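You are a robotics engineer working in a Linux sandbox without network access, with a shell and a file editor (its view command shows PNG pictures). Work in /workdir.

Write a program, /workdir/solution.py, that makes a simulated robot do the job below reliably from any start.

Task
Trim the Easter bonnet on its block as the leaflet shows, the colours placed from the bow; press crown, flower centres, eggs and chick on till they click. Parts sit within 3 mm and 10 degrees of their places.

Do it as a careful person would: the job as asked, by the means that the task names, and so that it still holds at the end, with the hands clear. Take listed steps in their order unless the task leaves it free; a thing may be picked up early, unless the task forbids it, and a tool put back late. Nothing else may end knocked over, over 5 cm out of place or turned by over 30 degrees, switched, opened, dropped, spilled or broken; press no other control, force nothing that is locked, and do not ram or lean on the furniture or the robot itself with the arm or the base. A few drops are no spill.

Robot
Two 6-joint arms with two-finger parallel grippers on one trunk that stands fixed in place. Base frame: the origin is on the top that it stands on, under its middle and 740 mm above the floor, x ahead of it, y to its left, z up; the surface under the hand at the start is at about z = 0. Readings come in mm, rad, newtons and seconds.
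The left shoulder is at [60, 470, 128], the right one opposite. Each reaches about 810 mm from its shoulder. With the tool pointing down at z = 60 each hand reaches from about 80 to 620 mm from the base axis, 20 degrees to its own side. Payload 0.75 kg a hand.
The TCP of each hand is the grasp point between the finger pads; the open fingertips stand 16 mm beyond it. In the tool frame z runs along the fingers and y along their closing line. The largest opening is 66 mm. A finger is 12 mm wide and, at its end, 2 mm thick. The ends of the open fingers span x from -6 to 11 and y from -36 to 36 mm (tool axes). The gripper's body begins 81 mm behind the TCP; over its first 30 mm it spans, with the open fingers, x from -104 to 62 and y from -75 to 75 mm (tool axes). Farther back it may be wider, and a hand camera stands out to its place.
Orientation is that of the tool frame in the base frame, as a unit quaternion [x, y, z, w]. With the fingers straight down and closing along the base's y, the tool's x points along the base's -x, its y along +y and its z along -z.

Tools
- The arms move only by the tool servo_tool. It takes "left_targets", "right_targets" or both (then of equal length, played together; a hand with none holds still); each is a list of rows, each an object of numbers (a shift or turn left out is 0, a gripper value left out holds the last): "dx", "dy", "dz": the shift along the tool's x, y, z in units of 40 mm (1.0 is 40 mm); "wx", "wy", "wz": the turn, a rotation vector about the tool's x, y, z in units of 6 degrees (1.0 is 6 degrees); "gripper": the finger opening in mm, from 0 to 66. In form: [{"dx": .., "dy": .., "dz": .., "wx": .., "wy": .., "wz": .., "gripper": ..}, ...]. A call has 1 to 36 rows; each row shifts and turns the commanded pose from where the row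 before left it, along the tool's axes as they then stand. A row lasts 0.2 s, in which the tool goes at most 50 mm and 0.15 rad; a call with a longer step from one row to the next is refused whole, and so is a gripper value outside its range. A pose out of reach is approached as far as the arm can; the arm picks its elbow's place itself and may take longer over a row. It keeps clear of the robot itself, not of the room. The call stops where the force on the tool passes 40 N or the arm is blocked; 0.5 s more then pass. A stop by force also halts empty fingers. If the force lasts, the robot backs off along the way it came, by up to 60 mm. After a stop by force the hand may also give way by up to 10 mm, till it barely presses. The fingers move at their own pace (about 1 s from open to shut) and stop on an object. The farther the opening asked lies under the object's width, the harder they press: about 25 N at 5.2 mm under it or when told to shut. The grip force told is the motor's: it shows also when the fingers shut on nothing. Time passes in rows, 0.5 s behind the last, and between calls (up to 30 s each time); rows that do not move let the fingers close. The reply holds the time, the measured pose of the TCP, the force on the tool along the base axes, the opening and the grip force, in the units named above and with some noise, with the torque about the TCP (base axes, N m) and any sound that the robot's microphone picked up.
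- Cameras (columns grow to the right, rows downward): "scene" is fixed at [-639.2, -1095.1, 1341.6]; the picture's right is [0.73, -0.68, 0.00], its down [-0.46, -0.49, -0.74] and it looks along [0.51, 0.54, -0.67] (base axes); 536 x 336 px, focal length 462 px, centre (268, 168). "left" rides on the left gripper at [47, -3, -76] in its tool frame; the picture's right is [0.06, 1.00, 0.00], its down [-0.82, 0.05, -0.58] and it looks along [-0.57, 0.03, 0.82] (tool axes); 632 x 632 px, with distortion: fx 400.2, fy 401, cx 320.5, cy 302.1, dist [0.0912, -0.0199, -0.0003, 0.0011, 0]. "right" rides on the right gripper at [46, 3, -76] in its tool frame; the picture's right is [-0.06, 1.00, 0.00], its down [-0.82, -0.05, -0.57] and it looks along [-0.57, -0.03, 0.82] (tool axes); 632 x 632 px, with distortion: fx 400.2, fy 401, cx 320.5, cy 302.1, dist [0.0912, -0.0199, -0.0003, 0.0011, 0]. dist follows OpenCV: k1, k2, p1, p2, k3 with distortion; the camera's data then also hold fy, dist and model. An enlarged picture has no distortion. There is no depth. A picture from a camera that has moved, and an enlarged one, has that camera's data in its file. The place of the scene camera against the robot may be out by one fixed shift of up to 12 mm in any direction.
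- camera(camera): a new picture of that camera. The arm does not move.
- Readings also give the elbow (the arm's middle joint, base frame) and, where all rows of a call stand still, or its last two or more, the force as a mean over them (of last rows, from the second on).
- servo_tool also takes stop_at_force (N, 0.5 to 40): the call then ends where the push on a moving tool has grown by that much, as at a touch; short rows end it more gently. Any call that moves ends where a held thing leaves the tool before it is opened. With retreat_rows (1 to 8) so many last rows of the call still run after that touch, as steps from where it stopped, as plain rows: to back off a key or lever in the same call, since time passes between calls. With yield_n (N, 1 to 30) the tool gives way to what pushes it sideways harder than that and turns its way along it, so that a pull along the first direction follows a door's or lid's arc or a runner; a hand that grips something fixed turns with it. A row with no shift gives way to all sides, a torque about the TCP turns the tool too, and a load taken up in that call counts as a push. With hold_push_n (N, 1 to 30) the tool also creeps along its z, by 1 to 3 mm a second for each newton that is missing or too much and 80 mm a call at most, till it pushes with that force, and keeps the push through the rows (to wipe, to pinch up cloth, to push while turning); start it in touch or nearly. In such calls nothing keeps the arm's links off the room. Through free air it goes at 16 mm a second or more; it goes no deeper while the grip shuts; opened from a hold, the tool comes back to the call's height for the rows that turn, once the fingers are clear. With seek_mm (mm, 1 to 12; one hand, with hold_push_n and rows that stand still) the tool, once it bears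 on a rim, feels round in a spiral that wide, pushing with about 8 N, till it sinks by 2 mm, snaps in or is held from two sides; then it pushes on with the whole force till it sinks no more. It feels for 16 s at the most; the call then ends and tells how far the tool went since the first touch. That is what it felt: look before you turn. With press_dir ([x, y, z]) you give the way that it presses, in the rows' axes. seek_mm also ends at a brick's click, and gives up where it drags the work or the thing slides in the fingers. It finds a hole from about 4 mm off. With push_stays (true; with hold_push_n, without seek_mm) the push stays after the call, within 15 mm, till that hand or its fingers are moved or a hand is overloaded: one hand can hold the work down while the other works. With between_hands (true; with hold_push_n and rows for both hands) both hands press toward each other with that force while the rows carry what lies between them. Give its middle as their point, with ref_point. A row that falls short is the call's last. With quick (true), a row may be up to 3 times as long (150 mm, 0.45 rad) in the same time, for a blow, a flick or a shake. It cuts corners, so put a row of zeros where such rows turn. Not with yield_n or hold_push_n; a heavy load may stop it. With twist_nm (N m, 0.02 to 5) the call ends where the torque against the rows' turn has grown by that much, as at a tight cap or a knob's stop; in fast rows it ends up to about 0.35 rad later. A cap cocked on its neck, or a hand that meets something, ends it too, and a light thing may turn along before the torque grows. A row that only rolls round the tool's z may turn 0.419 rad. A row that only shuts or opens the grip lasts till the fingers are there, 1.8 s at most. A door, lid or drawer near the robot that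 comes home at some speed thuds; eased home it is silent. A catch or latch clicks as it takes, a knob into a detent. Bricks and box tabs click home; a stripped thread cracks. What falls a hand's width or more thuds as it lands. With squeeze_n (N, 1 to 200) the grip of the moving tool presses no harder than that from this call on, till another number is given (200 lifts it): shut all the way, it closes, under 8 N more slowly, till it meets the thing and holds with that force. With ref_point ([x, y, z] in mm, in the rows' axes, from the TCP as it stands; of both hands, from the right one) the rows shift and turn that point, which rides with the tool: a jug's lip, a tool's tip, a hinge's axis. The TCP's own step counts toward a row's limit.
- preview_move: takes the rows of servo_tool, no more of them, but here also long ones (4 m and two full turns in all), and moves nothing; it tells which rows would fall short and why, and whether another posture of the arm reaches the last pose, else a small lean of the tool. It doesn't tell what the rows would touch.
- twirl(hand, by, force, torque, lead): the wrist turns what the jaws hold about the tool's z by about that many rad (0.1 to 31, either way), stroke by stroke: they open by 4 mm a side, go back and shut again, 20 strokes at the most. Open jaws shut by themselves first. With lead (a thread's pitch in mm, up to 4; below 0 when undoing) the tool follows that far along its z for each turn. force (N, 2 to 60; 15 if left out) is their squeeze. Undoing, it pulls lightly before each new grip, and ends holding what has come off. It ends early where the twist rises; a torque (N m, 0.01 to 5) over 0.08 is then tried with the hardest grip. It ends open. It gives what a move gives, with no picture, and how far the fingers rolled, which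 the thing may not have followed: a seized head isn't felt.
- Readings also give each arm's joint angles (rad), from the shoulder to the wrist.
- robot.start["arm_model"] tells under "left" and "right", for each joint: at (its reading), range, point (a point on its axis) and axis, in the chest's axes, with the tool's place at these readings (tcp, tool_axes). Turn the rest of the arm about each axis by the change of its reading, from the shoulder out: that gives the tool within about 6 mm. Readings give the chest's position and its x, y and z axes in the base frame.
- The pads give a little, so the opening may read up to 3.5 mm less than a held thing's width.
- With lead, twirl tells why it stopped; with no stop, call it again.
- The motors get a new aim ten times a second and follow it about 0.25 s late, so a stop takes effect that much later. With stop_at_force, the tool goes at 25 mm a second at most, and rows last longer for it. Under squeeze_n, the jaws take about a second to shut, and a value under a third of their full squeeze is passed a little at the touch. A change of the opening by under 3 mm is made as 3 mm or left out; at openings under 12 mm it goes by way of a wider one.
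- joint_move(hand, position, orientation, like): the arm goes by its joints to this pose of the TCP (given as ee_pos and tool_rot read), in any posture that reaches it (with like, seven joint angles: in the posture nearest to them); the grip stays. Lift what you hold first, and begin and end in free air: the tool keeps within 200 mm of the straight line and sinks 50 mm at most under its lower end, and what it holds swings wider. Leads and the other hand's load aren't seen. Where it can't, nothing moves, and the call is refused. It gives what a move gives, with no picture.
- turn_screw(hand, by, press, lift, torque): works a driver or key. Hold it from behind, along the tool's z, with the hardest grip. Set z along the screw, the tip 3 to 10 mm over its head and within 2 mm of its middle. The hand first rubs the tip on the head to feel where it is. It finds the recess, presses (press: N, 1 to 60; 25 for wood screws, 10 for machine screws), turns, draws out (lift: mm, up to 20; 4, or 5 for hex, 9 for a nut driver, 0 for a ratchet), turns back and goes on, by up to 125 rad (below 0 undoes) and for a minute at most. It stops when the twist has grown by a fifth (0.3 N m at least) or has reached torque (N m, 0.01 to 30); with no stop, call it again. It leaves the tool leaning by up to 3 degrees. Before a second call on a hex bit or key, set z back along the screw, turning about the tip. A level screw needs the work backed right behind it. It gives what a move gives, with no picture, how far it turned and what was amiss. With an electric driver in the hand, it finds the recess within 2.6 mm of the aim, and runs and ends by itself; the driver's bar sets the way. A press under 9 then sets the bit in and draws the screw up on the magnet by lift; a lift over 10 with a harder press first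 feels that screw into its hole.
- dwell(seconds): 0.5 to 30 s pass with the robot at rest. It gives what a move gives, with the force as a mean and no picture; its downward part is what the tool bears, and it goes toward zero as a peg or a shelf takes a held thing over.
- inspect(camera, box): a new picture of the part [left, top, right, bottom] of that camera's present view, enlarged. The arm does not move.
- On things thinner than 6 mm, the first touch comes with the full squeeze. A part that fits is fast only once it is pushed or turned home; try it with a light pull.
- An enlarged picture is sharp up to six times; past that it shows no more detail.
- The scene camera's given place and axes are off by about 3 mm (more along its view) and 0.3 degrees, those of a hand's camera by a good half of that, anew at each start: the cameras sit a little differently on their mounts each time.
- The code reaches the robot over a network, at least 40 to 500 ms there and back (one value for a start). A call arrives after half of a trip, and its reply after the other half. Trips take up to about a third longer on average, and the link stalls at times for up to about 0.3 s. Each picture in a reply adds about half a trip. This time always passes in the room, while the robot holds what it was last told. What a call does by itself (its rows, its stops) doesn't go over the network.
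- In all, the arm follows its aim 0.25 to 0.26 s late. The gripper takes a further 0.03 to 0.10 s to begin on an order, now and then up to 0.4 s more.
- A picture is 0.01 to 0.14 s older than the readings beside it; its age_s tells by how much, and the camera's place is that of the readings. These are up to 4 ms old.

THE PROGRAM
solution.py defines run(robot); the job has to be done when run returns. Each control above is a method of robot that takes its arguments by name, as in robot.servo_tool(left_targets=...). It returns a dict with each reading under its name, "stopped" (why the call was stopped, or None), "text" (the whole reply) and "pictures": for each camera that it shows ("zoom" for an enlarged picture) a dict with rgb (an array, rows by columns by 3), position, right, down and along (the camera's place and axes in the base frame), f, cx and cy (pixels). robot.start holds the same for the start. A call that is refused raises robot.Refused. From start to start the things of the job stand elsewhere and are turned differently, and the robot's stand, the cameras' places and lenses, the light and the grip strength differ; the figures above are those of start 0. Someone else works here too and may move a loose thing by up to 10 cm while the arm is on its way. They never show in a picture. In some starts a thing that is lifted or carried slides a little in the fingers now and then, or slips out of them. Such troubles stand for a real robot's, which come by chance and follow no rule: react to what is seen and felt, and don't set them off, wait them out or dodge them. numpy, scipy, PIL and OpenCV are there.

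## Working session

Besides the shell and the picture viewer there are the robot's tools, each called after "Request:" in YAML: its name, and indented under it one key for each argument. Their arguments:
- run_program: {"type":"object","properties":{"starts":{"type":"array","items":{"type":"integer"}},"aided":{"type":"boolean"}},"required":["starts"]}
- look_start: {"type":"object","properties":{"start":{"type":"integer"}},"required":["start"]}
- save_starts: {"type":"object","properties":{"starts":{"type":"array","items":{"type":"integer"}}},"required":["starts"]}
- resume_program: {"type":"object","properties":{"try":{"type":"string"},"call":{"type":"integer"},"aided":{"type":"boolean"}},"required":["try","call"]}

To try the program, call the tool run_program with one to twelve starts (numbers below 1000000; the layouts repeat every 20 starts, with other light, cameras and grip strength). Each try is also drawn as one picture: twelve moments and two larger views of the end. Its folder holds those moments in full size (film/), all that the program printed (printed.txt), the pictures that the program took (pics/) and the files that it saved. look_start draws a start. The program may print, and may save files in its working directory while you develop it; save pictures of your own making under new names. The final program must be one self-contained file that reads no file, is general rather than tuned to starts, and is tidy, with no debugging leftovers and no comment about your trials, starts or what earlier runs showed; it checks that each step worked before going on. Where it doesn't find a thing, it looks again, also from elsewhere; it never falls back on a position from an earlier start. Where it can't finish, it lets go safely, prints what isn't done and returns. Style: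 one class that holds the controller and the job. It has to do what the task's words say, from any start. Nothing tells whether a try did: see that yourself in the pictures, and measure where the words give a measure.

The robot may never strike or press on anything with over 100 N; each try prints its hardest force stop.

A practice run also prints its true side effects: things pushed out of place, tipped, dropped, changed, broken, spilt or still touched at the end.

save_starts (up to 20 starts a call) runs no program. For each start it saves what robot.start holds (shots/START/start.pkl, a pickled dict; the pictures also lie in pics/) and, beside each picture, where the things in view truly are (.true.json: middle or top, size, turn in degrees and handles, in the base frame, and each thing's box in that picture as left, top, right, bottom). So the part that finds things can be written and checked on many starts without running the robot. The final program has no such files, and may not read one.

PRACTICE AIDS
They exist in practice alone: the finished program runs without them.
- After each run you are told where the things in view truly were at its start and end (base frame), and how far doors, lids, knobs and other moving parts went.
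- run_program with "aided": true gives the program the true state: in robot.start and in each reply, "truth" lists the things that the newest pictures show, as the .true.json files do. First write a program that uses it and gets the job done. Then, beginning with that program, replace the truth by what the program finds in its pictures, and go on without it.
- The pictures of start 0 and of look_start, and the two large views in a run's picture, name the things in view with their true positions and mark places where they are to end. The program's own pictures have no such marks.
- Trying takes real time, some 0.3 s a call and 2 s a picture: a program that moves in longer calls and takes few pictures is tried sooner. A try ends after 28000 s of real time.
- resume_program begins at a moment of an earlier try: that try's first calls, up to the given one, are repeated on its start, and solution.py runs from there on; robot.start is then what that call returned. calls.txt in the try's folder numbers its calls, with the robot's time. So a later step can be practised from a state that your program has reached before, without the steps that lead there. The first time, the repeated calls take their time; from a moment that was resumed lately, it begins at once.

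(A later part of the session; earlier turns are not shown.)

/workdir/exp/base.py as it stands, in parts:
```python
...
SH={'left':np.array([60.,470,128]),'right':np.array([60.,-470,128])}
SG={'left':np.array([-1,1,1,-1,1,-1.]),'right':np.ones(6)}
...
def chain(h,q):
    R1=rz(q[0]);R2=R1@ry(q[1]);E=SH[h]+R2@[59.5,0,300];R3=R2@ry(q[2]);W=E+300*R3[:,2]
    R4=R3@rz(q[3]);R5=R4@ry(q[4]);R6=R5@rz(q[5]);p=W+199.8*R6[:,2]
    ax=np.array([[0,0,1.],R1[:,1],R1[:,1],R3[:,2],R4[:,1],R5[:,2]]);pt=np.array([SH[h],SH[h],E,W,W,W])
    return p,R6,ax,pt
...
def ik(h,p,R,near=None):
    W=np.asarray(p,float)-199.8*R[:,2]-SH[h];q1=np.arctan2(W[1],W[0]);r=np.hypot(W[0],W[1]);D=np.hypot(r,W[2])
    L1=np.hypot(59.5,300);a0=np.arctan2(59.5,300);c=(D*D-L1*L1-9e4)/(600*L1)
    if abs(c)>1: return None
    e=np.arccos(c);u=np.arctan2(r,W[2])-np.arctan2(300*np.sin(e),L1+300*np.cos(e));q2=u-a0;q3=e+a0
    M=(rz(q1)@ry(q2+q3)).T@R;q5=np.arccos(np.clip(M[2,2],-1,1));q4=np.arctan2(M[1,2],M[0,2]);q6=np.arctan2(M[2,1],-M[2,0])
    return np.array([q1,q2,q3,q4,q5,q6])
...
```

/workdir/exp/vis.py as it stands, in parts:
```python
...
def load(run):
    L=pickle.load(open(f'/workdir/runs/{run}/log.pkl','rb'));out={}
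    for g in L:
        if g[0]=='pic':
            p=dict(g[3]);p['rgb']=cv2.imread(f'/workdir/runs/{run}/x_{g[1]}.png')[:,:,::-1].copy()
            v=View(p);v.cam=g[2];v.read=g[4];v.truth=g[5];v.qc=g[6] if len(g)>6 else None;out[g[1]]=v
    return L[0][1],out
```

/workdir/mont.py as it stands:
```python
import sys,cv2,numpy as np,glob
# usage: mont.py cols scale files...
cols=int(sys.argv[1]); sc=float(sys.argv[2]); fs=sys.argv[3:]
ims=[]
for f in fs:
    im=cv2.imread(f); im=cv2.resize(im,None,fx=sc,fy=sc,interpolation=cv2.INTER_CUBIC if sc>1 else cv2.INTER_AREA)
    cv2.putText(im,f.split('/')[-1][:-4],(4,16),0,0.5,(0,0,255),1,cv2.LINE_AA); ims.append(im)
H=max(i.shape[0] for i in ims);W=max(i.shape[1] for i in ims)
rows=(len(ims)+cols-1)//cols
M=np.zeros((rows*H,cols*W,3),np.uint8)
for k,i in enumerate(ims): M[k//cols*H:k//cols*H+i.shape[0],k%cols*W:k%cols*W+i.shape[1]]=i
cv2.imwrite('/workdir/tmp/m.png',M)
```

View /workdir/tmp/m.png

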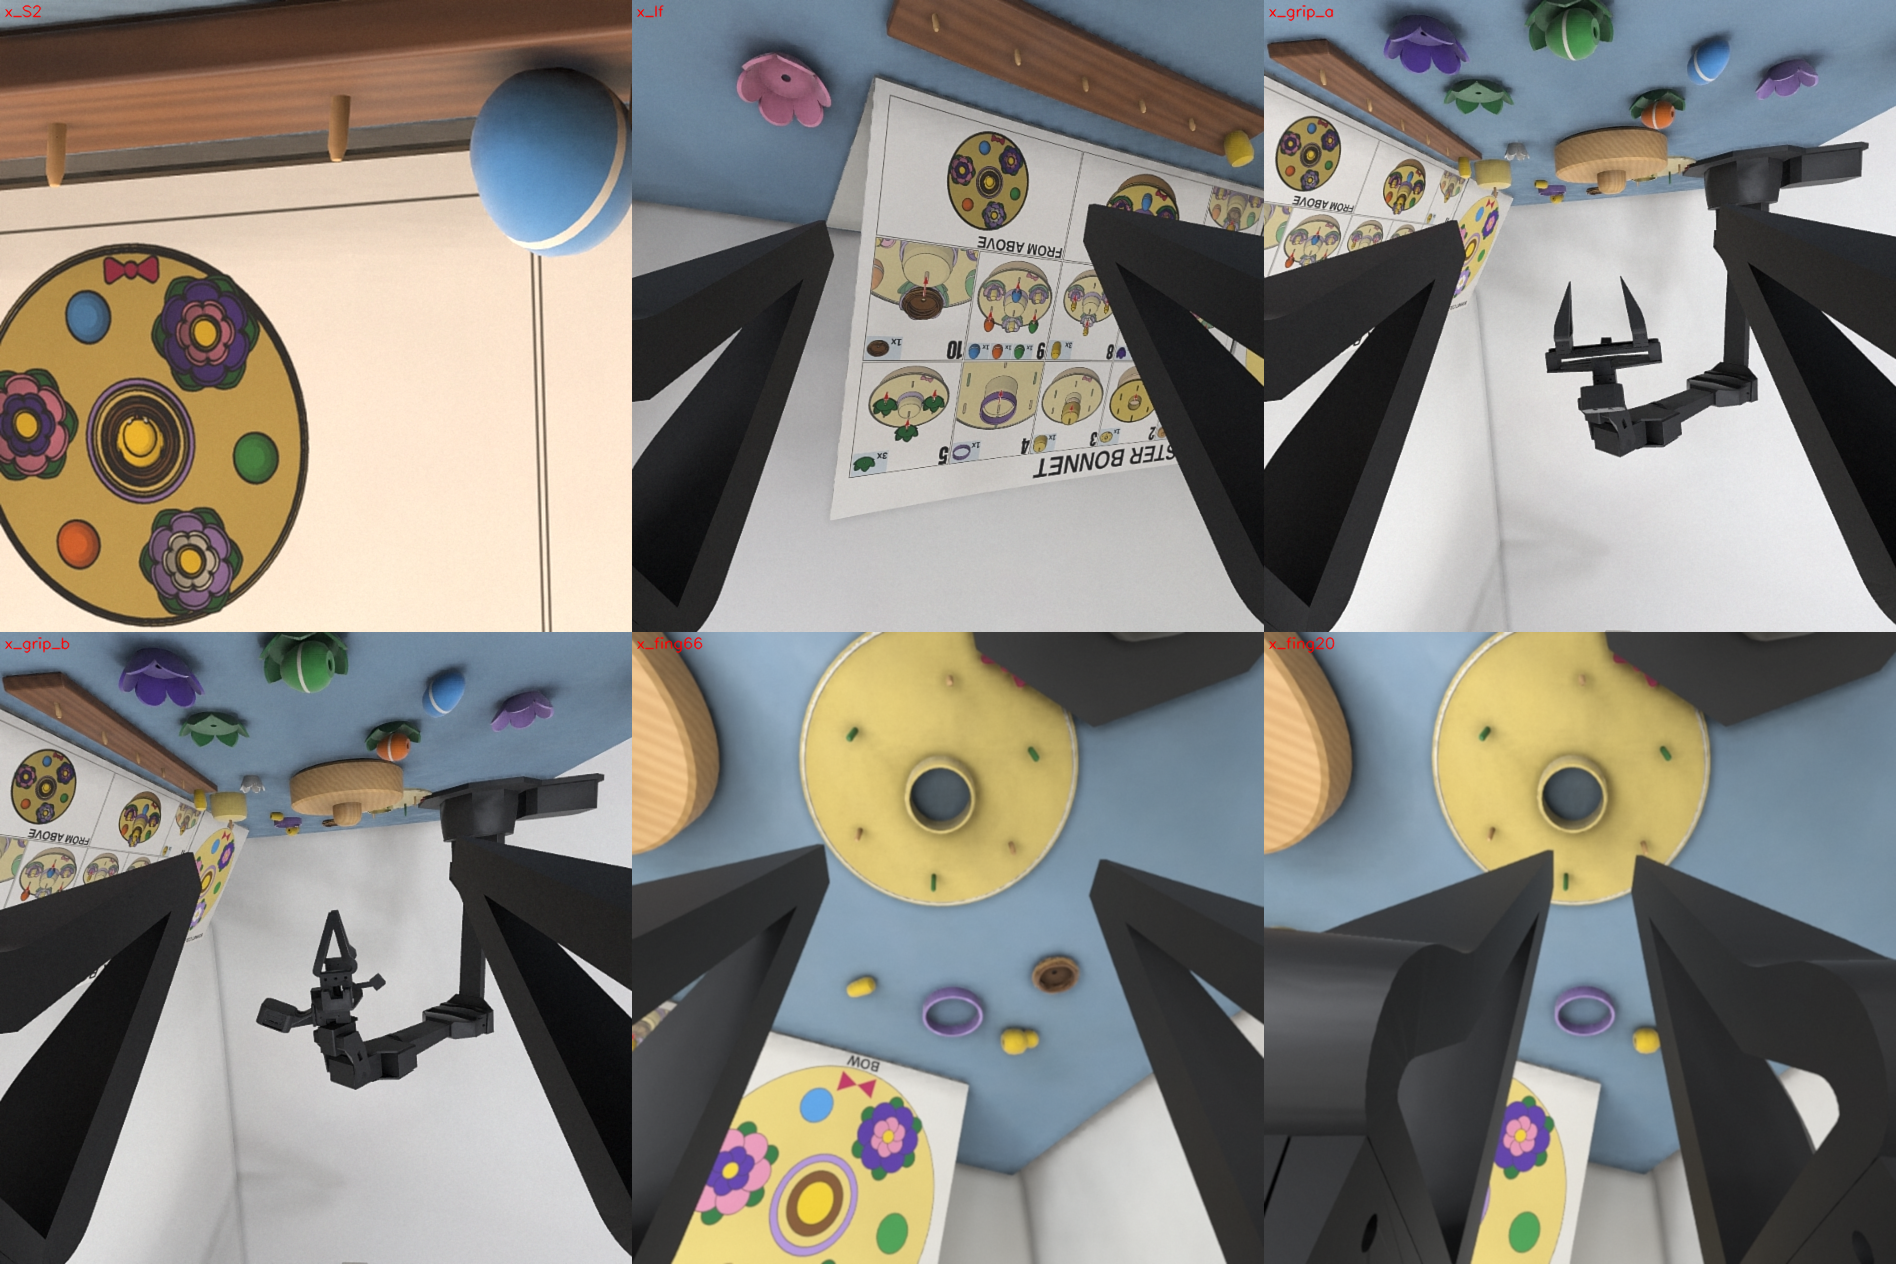

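```bash
cd /workdir; python mont.py 3 1 runs/009_start10/x_L{0,1,2}.png runs/009_start10/x_S1.png runs/005_start1/x_leaf{0,1}.png
```

```text
(no output)
```

View /workdir/tmp/m.png

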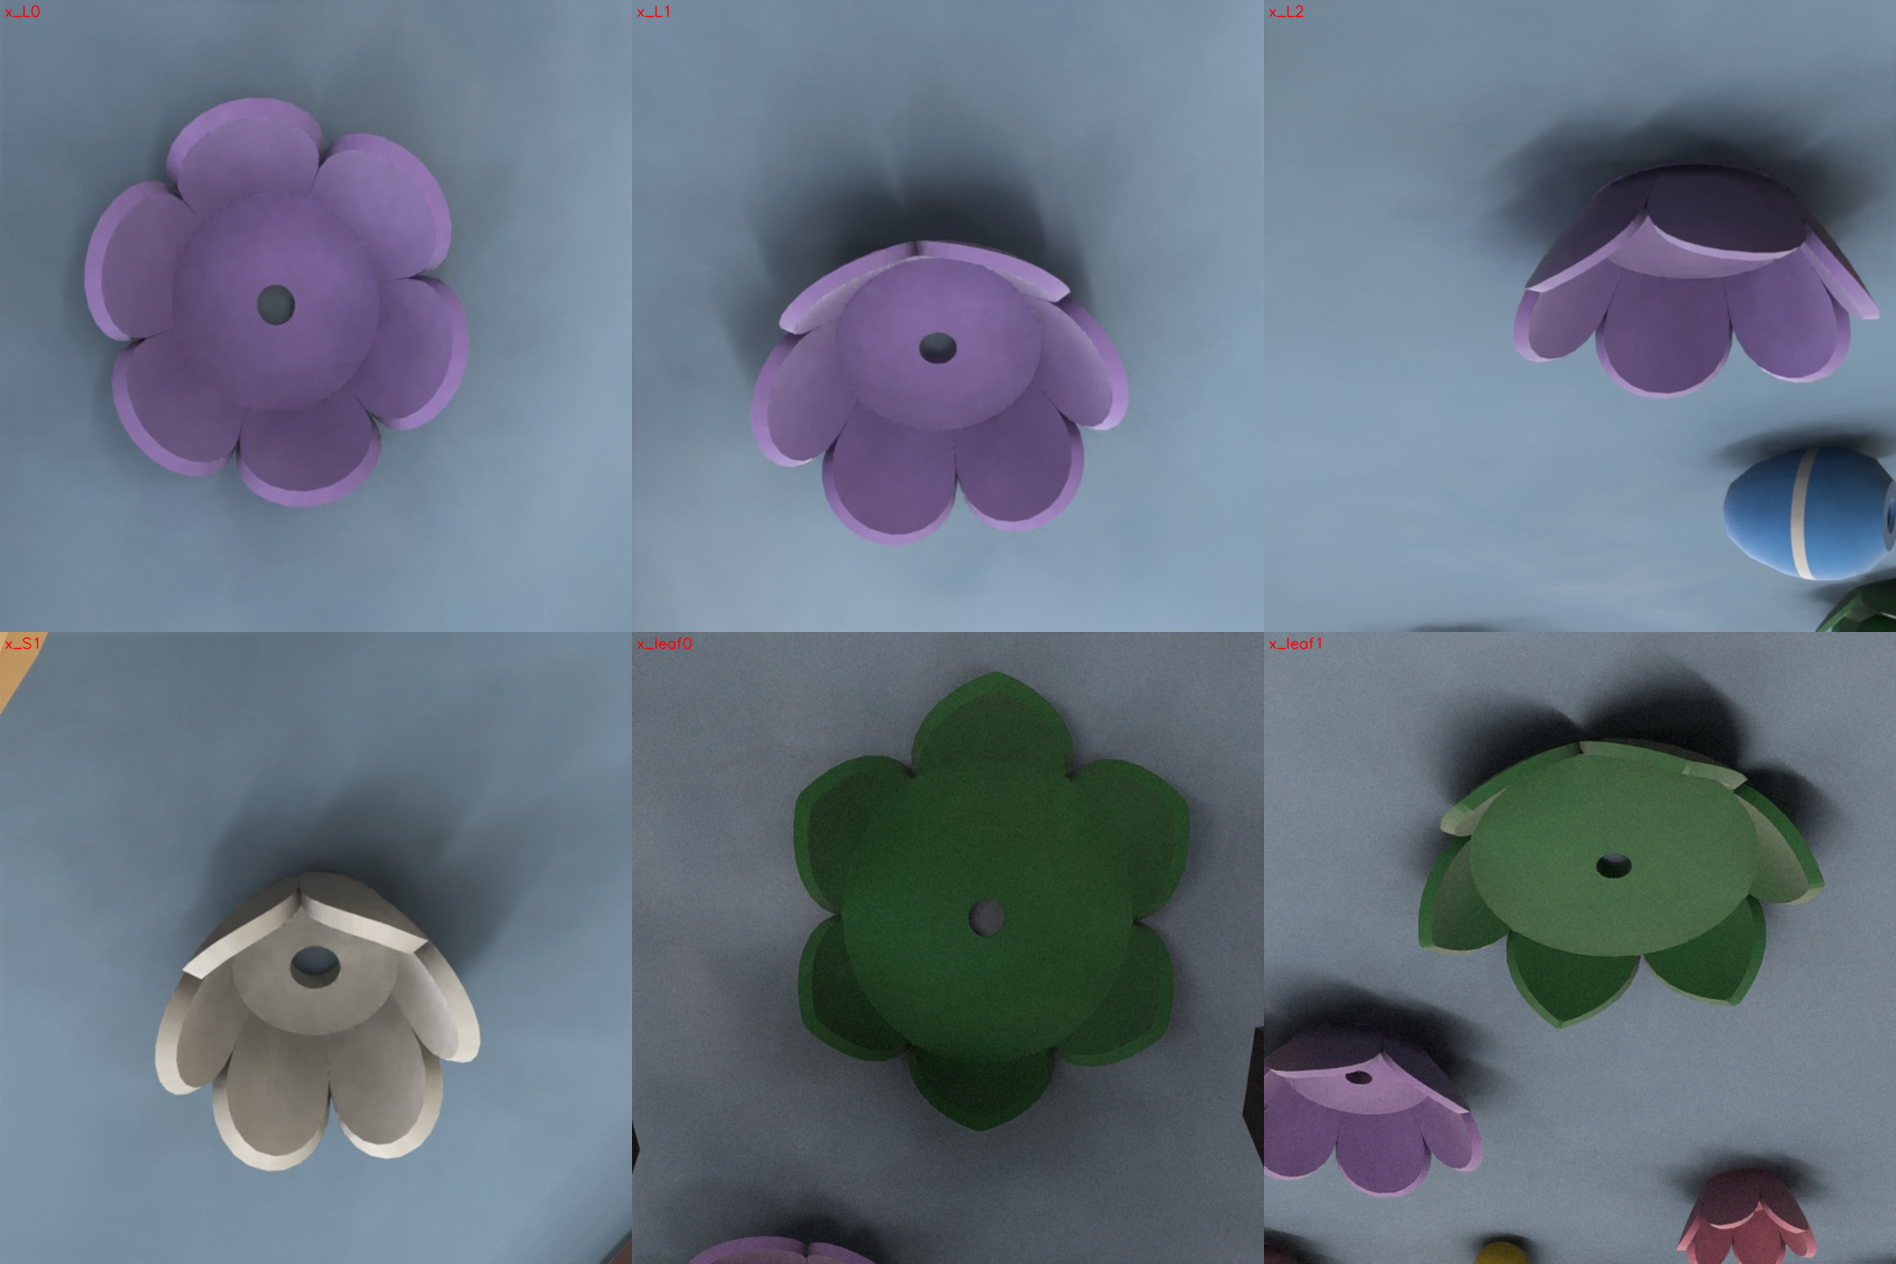

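```bash
cd /workdir; cat > tmp/fr.py <<'E'
import sys; sys.path.insert(0,'/workdir/exp')
from base import *
def gtau(h,q):
    p,R,ax,pt=chain(h,q);W=pt[3];E=pt[2]
    ms=[(0.8,SH[h]+.65*(E-SH[h])),(0.75,E+.55*(W-E)),(0.9,W+80*R[:,2])]
    first=[0,0,1,2,2,2]
    return np.array([sum(m*np.cross((c-pt[j])/1e3,[0,0,-9.81])@ax[j] for m,c in ms[first[j]:]) for j in range(6)])
for run in ['008_start1','008_start13','008_start15','008_start5','009_start10']:
    L=pickle.load(open(f'runs/{run}/log.pkl','rb'));D=[];prev=None
    for g in L:
        if g[0]=='go' and g[1]=='left':
            r=g[3];q=ik('left',np.array(r['left_ee_pos']),Rot.from_quat(r['left_tool_rot']).as_matrix())
            if r['stopped']: break
            if prev is not None: D.append((g[2]-prev,g[2]-q,gtau('left',q),np.array(r['left_joint angles'])[[0,1,3,4,5,6]]*SG['left']-q))
            prev=g[2]
    D=np.array(D);print(run,len(D),'reading-q',D[:,3].mean(0)*1e3,D[:,3].std(0)*1e3)
    for j in range(6):
        ok=abs(D[:,0,j])>.05;s=np.sign(D[ok,0,j]);g=D[ok,2,j];A=np.c_[np.ones(ok.sum()),s,g,s*abs(g)];e=D[ok,1,j]*1e3
        if j in(0,5):A=A[:,:2]
        x=np.linalg.lstsq(A,e)[0];x2=np.linalg.lstsq(A[:,:2],e)[0];print('  ',j,x2,round(np.std(A[:,:2]@x2-e),2),'|',x,round(np.std(A@x-e),2),'g',g.min().round(2),g.max().round(2))
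print(L[5][3]['text'] if L[5][0]=='go' else L[4][3]['text'])
E
python tmp/fr.py; python - <<'E'
import pickle,numpy as np
for s in range(20):
    d=pickle.load(open(f'/workdir/shots/{s}/start.pkl','rb'));print(s,d['left_ee_pos'],d['right_ee_pos'],np.round(d['left_joint angles'],2),np.round(d['right_joint angles'],2))
E
```

```text
008_start1 1 reading-q [-0.673  0.145  0.673  1.865  2.176  0.791] [0. 0. 0. 0. 0. 0.]
0 [394.7, 469.0, 202.3] [276.8, -314.4, 352.3] [ 0.   -0.06  0.    1.74  0.    1.49  0.  ] [ 0.62 -0.21  0.    1.38 -0.    2.    0.62]
1 [394.6, 470.4, 201.8] [282.4, -309.2, 355.4] [ 0.   -0.06  0.    1.74 -0.    1.49 -0.  ] [ 0.62 -0.18  0.    1.34  0.    2.    0.62]
2 [287.2, 4.2, 222.0] [278.8, -312.6, 345.5] [1.12 0.72 0.   0.48 0.   1.96 1.11] [ 0.62 -0.22  0.    1.4  -0.    1.97  0.62]
3 [325.1, 138.5, 251.6] [316.6, -156.1, 258.4] [0.9  0.25 0.   1.16 0.   1.75 0.89] [0.88 0.18 0.   1.24 0.   1.74 0.88]
4 [349.7, 46.4, 221.9] [295.8, -295.4, 284.6] [0.97 0.67 0.   0.57 0.   1.92 0.96] [ 0.64 -0.19  0.    1.59  0.    1.76  0.63]
5 [320.9, 148.9, 268.4] [325.8, -132.9, 223.4] [0.89 0.22 0.   1.15 0.   1.8  0.88] [0.9  0.26 0.   1.24 0.   1.66 0.89]
6 [341.2, 90.2, 223.2] [295.3, -194.3, 264.6] [0.93 0.44 0.   0.98 0.   1.75 0.92] [0.86 0.03 0.   1.41 0.   1.72 0.86]
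7 [339.2, 245.1, 268.8] [347.0, -51.7, 222.0] [0.68 0.02 0.   1.41 0.   1.73 0.67] [0.97 0.63 0.   0.65 0.   1.89 0.96]
8 [358.9, 214.7, 224.1] [342.0, -81.3, 222.7] [0.71 0.13 0.   1.42 0.   1.61 0.7 ] [0.94 0.47 0.   0.92 0.   1.78 0.93]
9 [395.8, 468.6, 263.8] [334.9, -397.2, 270.6] [ 0.   -0.06  0.    1.52 -0.    1.7   0.  ] [ 0.26 -0.23  0.    1.68  0.    1.71  0.26]
10 [303.7, 182.0, 247.2] [347.3, -50.4, 222.0] [0.87 0.08 0.   1.41 0.   1.67 0.86] [0.97 0.64 0.   0.63 0.   1.9  0.96]
11 [322.8, 145.0, 268.8] [306.5, -175.7, 287.0] [0.89 0.24 0.   1.12 0.   1.8  0.88] [0.87 0.12 0.   1.22 0.   1.82 0.87]
12 [344.2, 74.7, 222.1] [323.1, -264.7, 225.6] [0.95 0.51 0.   0.86 0.   1.8  0.94] [ 0.66 -0.07  0.    1.66  0.    1.57  0.66]
13 [395.1, 471.4, 218.3] [405.0, -388.8, 225.1] [-0.   -0.07  0.    1.68  0.    1.55 -0.01] [ 0.23 -0.    0.    1.59 -0.    1.58  0.23]
14 [340.8, 88.9, 222.7] [371.2, -269.0, 224.9] [0.94 0.44 0.   0.96 0.   1.76 0.93] [0.57 0.05 0.   1.52 0.   1.59 0.56]
15 [394.8, 469.2, 202.4] [297.4, -295.0, 332.2] [ 0.   -0.06  0.    1.73 -0.    1.49 -0.  ] [ 0.64 -0.15  0.    1.38 -0.    1.92  0.63]
16 [276.1, 222.1, 307.7] [348.7, -47.9, 222.2] [ 0.85 -0.06  0.    1.37  0.    1.85  0.85] [0.97 0.66 0.   0.59 0.   1.91 0.96]
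17 [328.8, 405.4, 317.6] [287.7, -0.2, 221.9] [ 0.24 -0.22  0.    1.51  0.    1.87  0.23] [1.12 0.76 0.   0.4  0.   2.   1.11]
18 [375.2, 293.0, 249.3] [346.5, -58.4, 222.7] [0.51 0.02 0.   1.47 0.   1.66 0.51] [0.96 0.59 0.   0.72 0.   1.86 0.95]
19 [394.6, 471.4, 202.4] [301.6, -411.9, 356.4] [-0.   -0.07  0.    1.73  0.    1.49 -0.01] [ 0.23 -0.27  0.    1.42  0.    2.01  0.23]
numpy/_core/_methods.py:222: RuntimeWarning: Degrees of freedom <= 0 for slice
  ret = _var(a, axis=axis, dtype=dtype, out=out, ddof=ddof,
numpy/_core/_methods.py:180: RuntimeWarning: invalid value encountered in divide
  arrmean = um.true_divide(arrmean, div, out=arrmean,
numpy/_core/_methods.py:214: RuntimeWarning: invalid value encountered in scalar divide
  ret = ret.dtype.type(ret / rcount)
Traceback (most recent call last):
  File "/workdir/tmp/fr.py", line 20, in <module>
    x=np.linalg.lstsq(A,e)[0];x2=np.linalg.lstsq(A[:,:2],e)[0];print('  ',j,x2,round(np.std(A[:,:2]@x2-e),2),'|',x,round(np.std(A@x-e),2),'g',g.min().round(2),g.max().round(2))
                                                                                                                                              ~~~~~^^
ValueError: zero-size array to reduction operation minimum which has no identity
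```

```bash
mkdir -p /workdir/src; cd /workdir; cat > src/10_kin.py <<'E'
"""Trim the Easter bonnet.  Lengths are in mm, angles in rad, poses are 4 x 4 matrices in the base frame."""
from types import SimpleNamespace

import cv2
import numpy as np
from scipy.spatial.transform import Rotation

DEG = np.pi / 180
UP = np.array([0., 0., 1.])

# ---------------------------------------------------------------- poses


def spin(axis, angle):
    """Rotation matrices about the x, y or z axis (0, 1, 2) for any array of angles."""
    c, s = np.cos(angle), np.sin(angle)
    i, j = (axis + 1) % 3, (axis + 2) % 3
    rot = np.zeros(np.shape(angle) + (3, 3))
    rot[..., axis, axis] = 1
    rot[..., i, i], rot[..., i, j], rot[..., j, i], rot[..., j, j] = c, -s, s, c
    return rot


def pose(pos=(0, 0, 0), rot=np.eye(3)):
    pos = np.asarray(pos, float)
    out = np.zeros(np.broadcast_shapes(pos.shape[:-1], rot.shape[:-2]) + (4, 4))
    out[..., :3, :3], out[..., :3, 3], out[..., 3, 3] = rot, pos, 1
    return out


def inv(frame):
    return np.linalg.inv(frame)


def carry(frame, points):
    return points @ np.swapaxes(frame[..., :3, :3], -1, -2) + frame[..., None, :3, 3]


def shifted(frame, step):
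    return pose(frame[..., :3, 3] + step, frame[..., :3, :3])


def turn(vector):
    return cv2.Rodrigues(np.asarray(vector, float))[0]


def nudged(frame, step):
    """The frame shifted by step[:3] and turned about its own origin by step[3:], both in base axes."""
    return pose(frame[:3, 3] + step[:3], turn(step[3:]) @ frame[:3, :3])


def gap(frame, start):
    """The step that nudges start into frame."""
    rot = Rotation.from_matrix(frame[:3, :3] @ start[:3, :3].T)
    return np.r_[frame[:3, 3] - start[:3, 3], rot.as_rotvec()]


def wrap(angle, period=2 * np.pi):
    return (angle + period / 2) % period - period / 2


def heading(vector):
    return np.arctan2(vector[..., 1], vector[..., 0])


def norm(vectors):
    return np.linalg.norm(vectors, axis=-1)


def tilt(frame):
    return np.arccos(np.clip(frame[..., 2, 2], -1, 1))


def downward(yaw, lean=0.):
    """Tool axes with the fingers down, leaning ahead along the heading yaw, and the camera behind them."""
    return spin(2, yaw) @ spin(1, np.pi - np.asarray(lean))


# ---------------------------------------------------------------- arms

HANDS = ("left", "right")
SHOULDER = {"left": np.array([60., 470., 128.]), "right": np.array([60., -470., 128.])}
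UPPER_ARM, FOREARM, HAND_LENGTH = np.array([59.5, 0., 300.]), 300., 199.8
JOINT_LOW = np.array([-3.05, -1.81, 0.25, -3.05, 0.22, -3.05])
JOINT_HIGH = np.array([3.05, 1.22, 3.10, 3.05, 2.19, 3.05])


def links(hand, q):
    """Pose of the TCP, and each joint's axis and a point on it, at the joint angles q."""
    waist = spin(2, q[..., 0])
    upper = waist @ spin(1, q[..., 1])
    fore = upper @ spin(1, q[..., 2])
    rolled = fore @ spin(2, q[..., 3])
    bent = rolled @ spin(1, q[..., 4])
    elbow = SHOULDER[hand] + upper @ UPPER_ARM
    wrist = elbow + FOREARM * fore[..., 2]
    shoulder = np.broadcast_to(SHOULDER[hand], elbow.shape)
    axes = np.stack([waist[..., 2], waist[..., 1], waist[..., 1], fore[..., 2], rolled[..., 1], bent[..., 2]], -2)
    points = np.stack([shoulder, shoulder, elbow, wrist, wrist, wrist], -2)
    return pose(wrist + HAND_LENGTH * bent[..., 2], bent @ spin(2, q[..., 5])), axes, points


def joints(hand, tool):
    """Joint angles (elbow up, wrist bent forward) for poses of the TCP; NaN where they are too far."""
    wrist = tool[..., :3, 3] - HAND_LENGTH * tool[..., :3, 2] - SHOULDER[hand]
    upper, crank = norm(UPPER_ARM), np.arctan2(UPPER_ARM[0], UPPER_ARM[2])
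    cos = (norm(wrist) ** 2 - upper ** 2 - FOREARM ** 2) / (2 * upper * FOREARM)
    bend = np.arccos(np.where(np.abs(cos) <= 1, cos, np.nan))
    rise = np.arctan2(norm(wrist[..., :2]), wrist[..., 2])
    rise = rise - np.arctan2(FOREARM * np.sin(bend), upper + FOREARM * np.cos(bend))
    rest = np.swapaxes(spin(2, heading(wrist)) @ spin(1, rise + bend), -1, -2) @ tool[..., :3, :3]
    return np.stack([heading(wrist), rise - crank, bend + crank, heading(rest[..., 2]), tilt(rest),
                     np.arctan2(rest[..., 2, 1], -rest[..., 2, 0])], -1)


E
cat > exp/e7.py <<'E'
import pickle
np.set_printoptions(precision=2,suppress=True,linewidth=200)
class X:
    def __init__(s,robot):
        s.r=robot;s.last=robot.start;s.aim={h:s.q(h) for h in HANDS};s.log=[('start',{k:v for k,v in robot.start.items() if k!='pictures'})]
        s.bias=np.array([0,-9,0,0,0,0])/1e3;s.band=np.array([6,12,8,5,5,8])/1e3
    def q(s,h): return joints(h,pose(s.last[h+'_ee_pos'],Rotation.from_quat(s.last[h+'_tool_rot']).as_matrix()))
    def play(s,h,aims,tag='',**kw):
        for i in range(0,len(aims),36):
            A=np.array(aims[i:i+36]);T=links(h,np.vstack([s.aim[h],A]))[0];D=inv(T[:-1])@T[1:]
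            V=np.c_[D[:,:3,3]/40,Rotation.from_matrix(D[:,:3,:3]).as_rotvec()/(6*DEG)]
            q0=s.q(h)
            s.last=s.r.servo_tool(**{h+'_targets':[dict(zip(['dx','dy','dz','wx','wy','wz'],map(float,v))) for v in V]},**kw)
            s.aim[h]=A[-1]
            if s.last['stopped']: print('STOP',tag,s.last['stopped']);s.aim[h]=s.q(h)
        s.log.append(('go',h,tag,np.array(aims),q0,s.q(h),s.last['time_s'],s.last['stopped'],s.last[h+'_force']))
    def go(s,h,q,hold=1,relax=True,step=40,tag=''):
        q=np.array(q,float);q0=s.q(h);T=links(h,np.linspace(q0,q,11))[0];D=inv(T[:-1])@T[1:]
        n=int(np.ceil(10*max(norm(D[:,:3,3]).max()/step,Rotation.from_matrix(D[:,:3,:3]).magnitude().max()/.11,.01)))
        lead=s.band*np.clip((q-q0)/.0005,-1,1)
        s.play(h,[q0+(q-q0)*min(1,(i+1)/n)+s.bias+lead for i in range(n+hold)]+[q+s.bias]*relax,tag)
        s.log[-1]+=(q,)
    def pic(s,name,cam,box=None):
        r=s.r.camera(camera=cam) if box is None else s.r.inspect(camera=cam,box=[int(v) for v in box])
        p=list(r['pictures'].values())[0];cv2.imwrite(f'x_{name}.png',p['rgb'][:,:,::-1])
        s.log.append(('pic',name,cam,{k:v for k,v in p.items() if k!='rgb'},{k:v for k,v in s.last.items() if k not in('pictures','truth')},r.get('truth')))
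    def dwell(s,h,t,tag):
        q0=s.q(h);s.last=s.r.dwell(seconds=t);s.log.append(('dwell',h,tag,s.aim[h],q0,s.q(h),s.last['time_s']))
def cfg(h,az,r,z,lean,roll,side=0):
    az*=DEG;T=pose([*(SHOULDER[h][:2]+r*np.array([np.cos(az),np.sin(az)])),z],spin(2,az)@spin(0,side*DEG)@downward(0,lean*DEG)@spin(2,roll*DEG))
    q=joints(h,T);assert (q>JOINT_LOW).all() and (q<JOINT_HIGH).all(),(q,az,r,z,lean);return q
def run(robot):
    x=X(robot);rng=np.random.default_rng(0)
    x.go('right',cfg('right',0,300,300,0,0));x.go('left',cfg('left',-10,300,300,0,0))
    for h,sg in(('left',-1),('right',1)):
        V=[(10,300,310,-8,0,0),(35,290,310,-8,0,0),(60,300,300,-10,30,10),(85,330,290,-5,-30,-10),(85,460,230,0,60,0),(65,480,220,0,-70,20),(50,420,260,-5,-110,0),(45,380,250,-10,70,-25),(20,350,280,-5,120,0),(10,330,300,0,-90,0),(10,400,260,-5,-60,0),(40,460,260,25,0,0)]
        for k,(a,r,z,lean,roll,side) in enumerate(V):
            x.go(h,cfg(h,sg*a,r,z,lean,sg*roll,sg*side),hold=k%3,relax=False,tag='big');x.pic(f'{h[0]}{k:02d}',h)
        x.go(h,cfg(h,sg*10,300,300,0,0),tag='big')
    h='left'
    for r in(330,500):
        q=cfg(h,-55,r,140,0,20);x.go(h,q,tag='big');T=links(h,q)[0]
        x.dwell(h,2,'d');x.dwell(h,5,'d')
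        for hold,relax in((0,0),(1,0),(0,1),(1,1),(2,1)):
            for d in([0,0,15],[0,0,0],[2,-1,0],[1,0,1],[0,0,0]):
                x.go(h,joints(h,shifted(T,d)),hold=hold,relax=relax,step=10,tag=f's{hold}{relax}')
        x.dwell(h,3,'d')
    pickle.dump(x.log,open('log.pkl','wb'))
E
cat src/10_kin.py exp/e7.py > solution.py; python - <<'E'
import sys;sys.path.insert(0,'/workdir')
from solution import *
V=[(10,300,310,-8,0,0),(35,290,310,-8,0,0),(60,300,300,-10,30,10),(85,330,290,-5,-30,-10),(85,460,230,0,60,0),(65,480,220,0,-70,20),(50,420,260,-5,-110,0),(45,380,250,-10,70,-25),(20,350,280,-5,120,0),(10,330,300,0,-90,0),(10,400,260,-5,-60,0),(40,460,260,25,0,0)]
for a,r,z,l,ro,si in V:
    try:
        q=cfg('left',-a,r,z,l,-ro,-si);T,ax,pt=links('left',q);print(q,T[:3,3],pt[2],T[:3,:3]@[-.57,0,.82])
    except AssertionError as e: print('bad',e)
E
```

```text
[-0.17 -0.07  1.39 -0.    1.97 -0.  ] [355.44 417.91 310.  ] [ 97.11 463.46 431.51] [ 0.44 -0.08 -0.89]
[-0.61 -0.11  1.42  0.    1.96 -0.  ] [297.55 303.66 310.  ] [ 82.44 454.29 432.61] [ 0.37 -0.26 -0.89]
[-0.95 -0.05  1.41 -0.17  1.97 -0.46] [210.   210.19 300.  ] [ 85.24 435.04 430.79] [ 0.28 -0.23 -0.93]
[-1.58 -0.02  1.4   0.17  1.86  0.46] [ 88.76 141.26 290.  ] [ 59.35 415.39 428.93] [-0.09 -0.43 -0.9 ]
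[-1.48  0.37  1.06 -0.    1.71 -1.05] [100.09  11.75 230.  ] [ 74.22 307.51 386.72] [ 0.52 -0.24 -0.82]
[-0.99  0.46  0.98 -0.35  1.74  1.31] [262.86  34.97 220.  ] [162.26 313.14 369.82] [-0.63 -0.51 -0.59]
[-0.87  0.29  1.07  0.    1.86  1.92] [329.97 148.26 260.  ] [152.36 359.93 397.99] [-0.58 -0.14 -0.8 ]
[-0.98  0.22  1.28  0.4   1.89 -1.38] [328.7 201.3 250. ] [128.54 367.08 407.73] [ 0.63  0.56 -0.54]
[-0.35  0.04  1.35  0.    1.84 -2.09] [388.89 350.29 280.  ] [127.93 445.28 425.18] [-0.17  0.59 -0.79]
[-0.17 -0.07  1.41  0.    1.8   1.57] [384.99 412.7  300.  ] [ 97.31 463.42 431.49] [-0.1  -0.56 -0.82]
[-0.17  0.21  1.19 -0.    1.83  1.05] [453.92 400.54 260.  ] [179.84 448.87 408.59] [ 0.12 -0.52 -0.84]
[-0.7   0.06  1.46  0.    1.19  0.  ] [412.38 174.32 260.  ] [118.25 421.13 424.24] [ 0.66 -0.55 -0.5 ]
```

```bash
cd /workdir; sed -i 's/(10,330,300,0,-90,0),(10,400,260,-5,-60,0)/(10,330,300,0,90,0),(10,400,260,-5,60,0)/' exp/e7.py; cat src/10_kin.py exp/e7.py > solution.py
```

```text
(no output)
```

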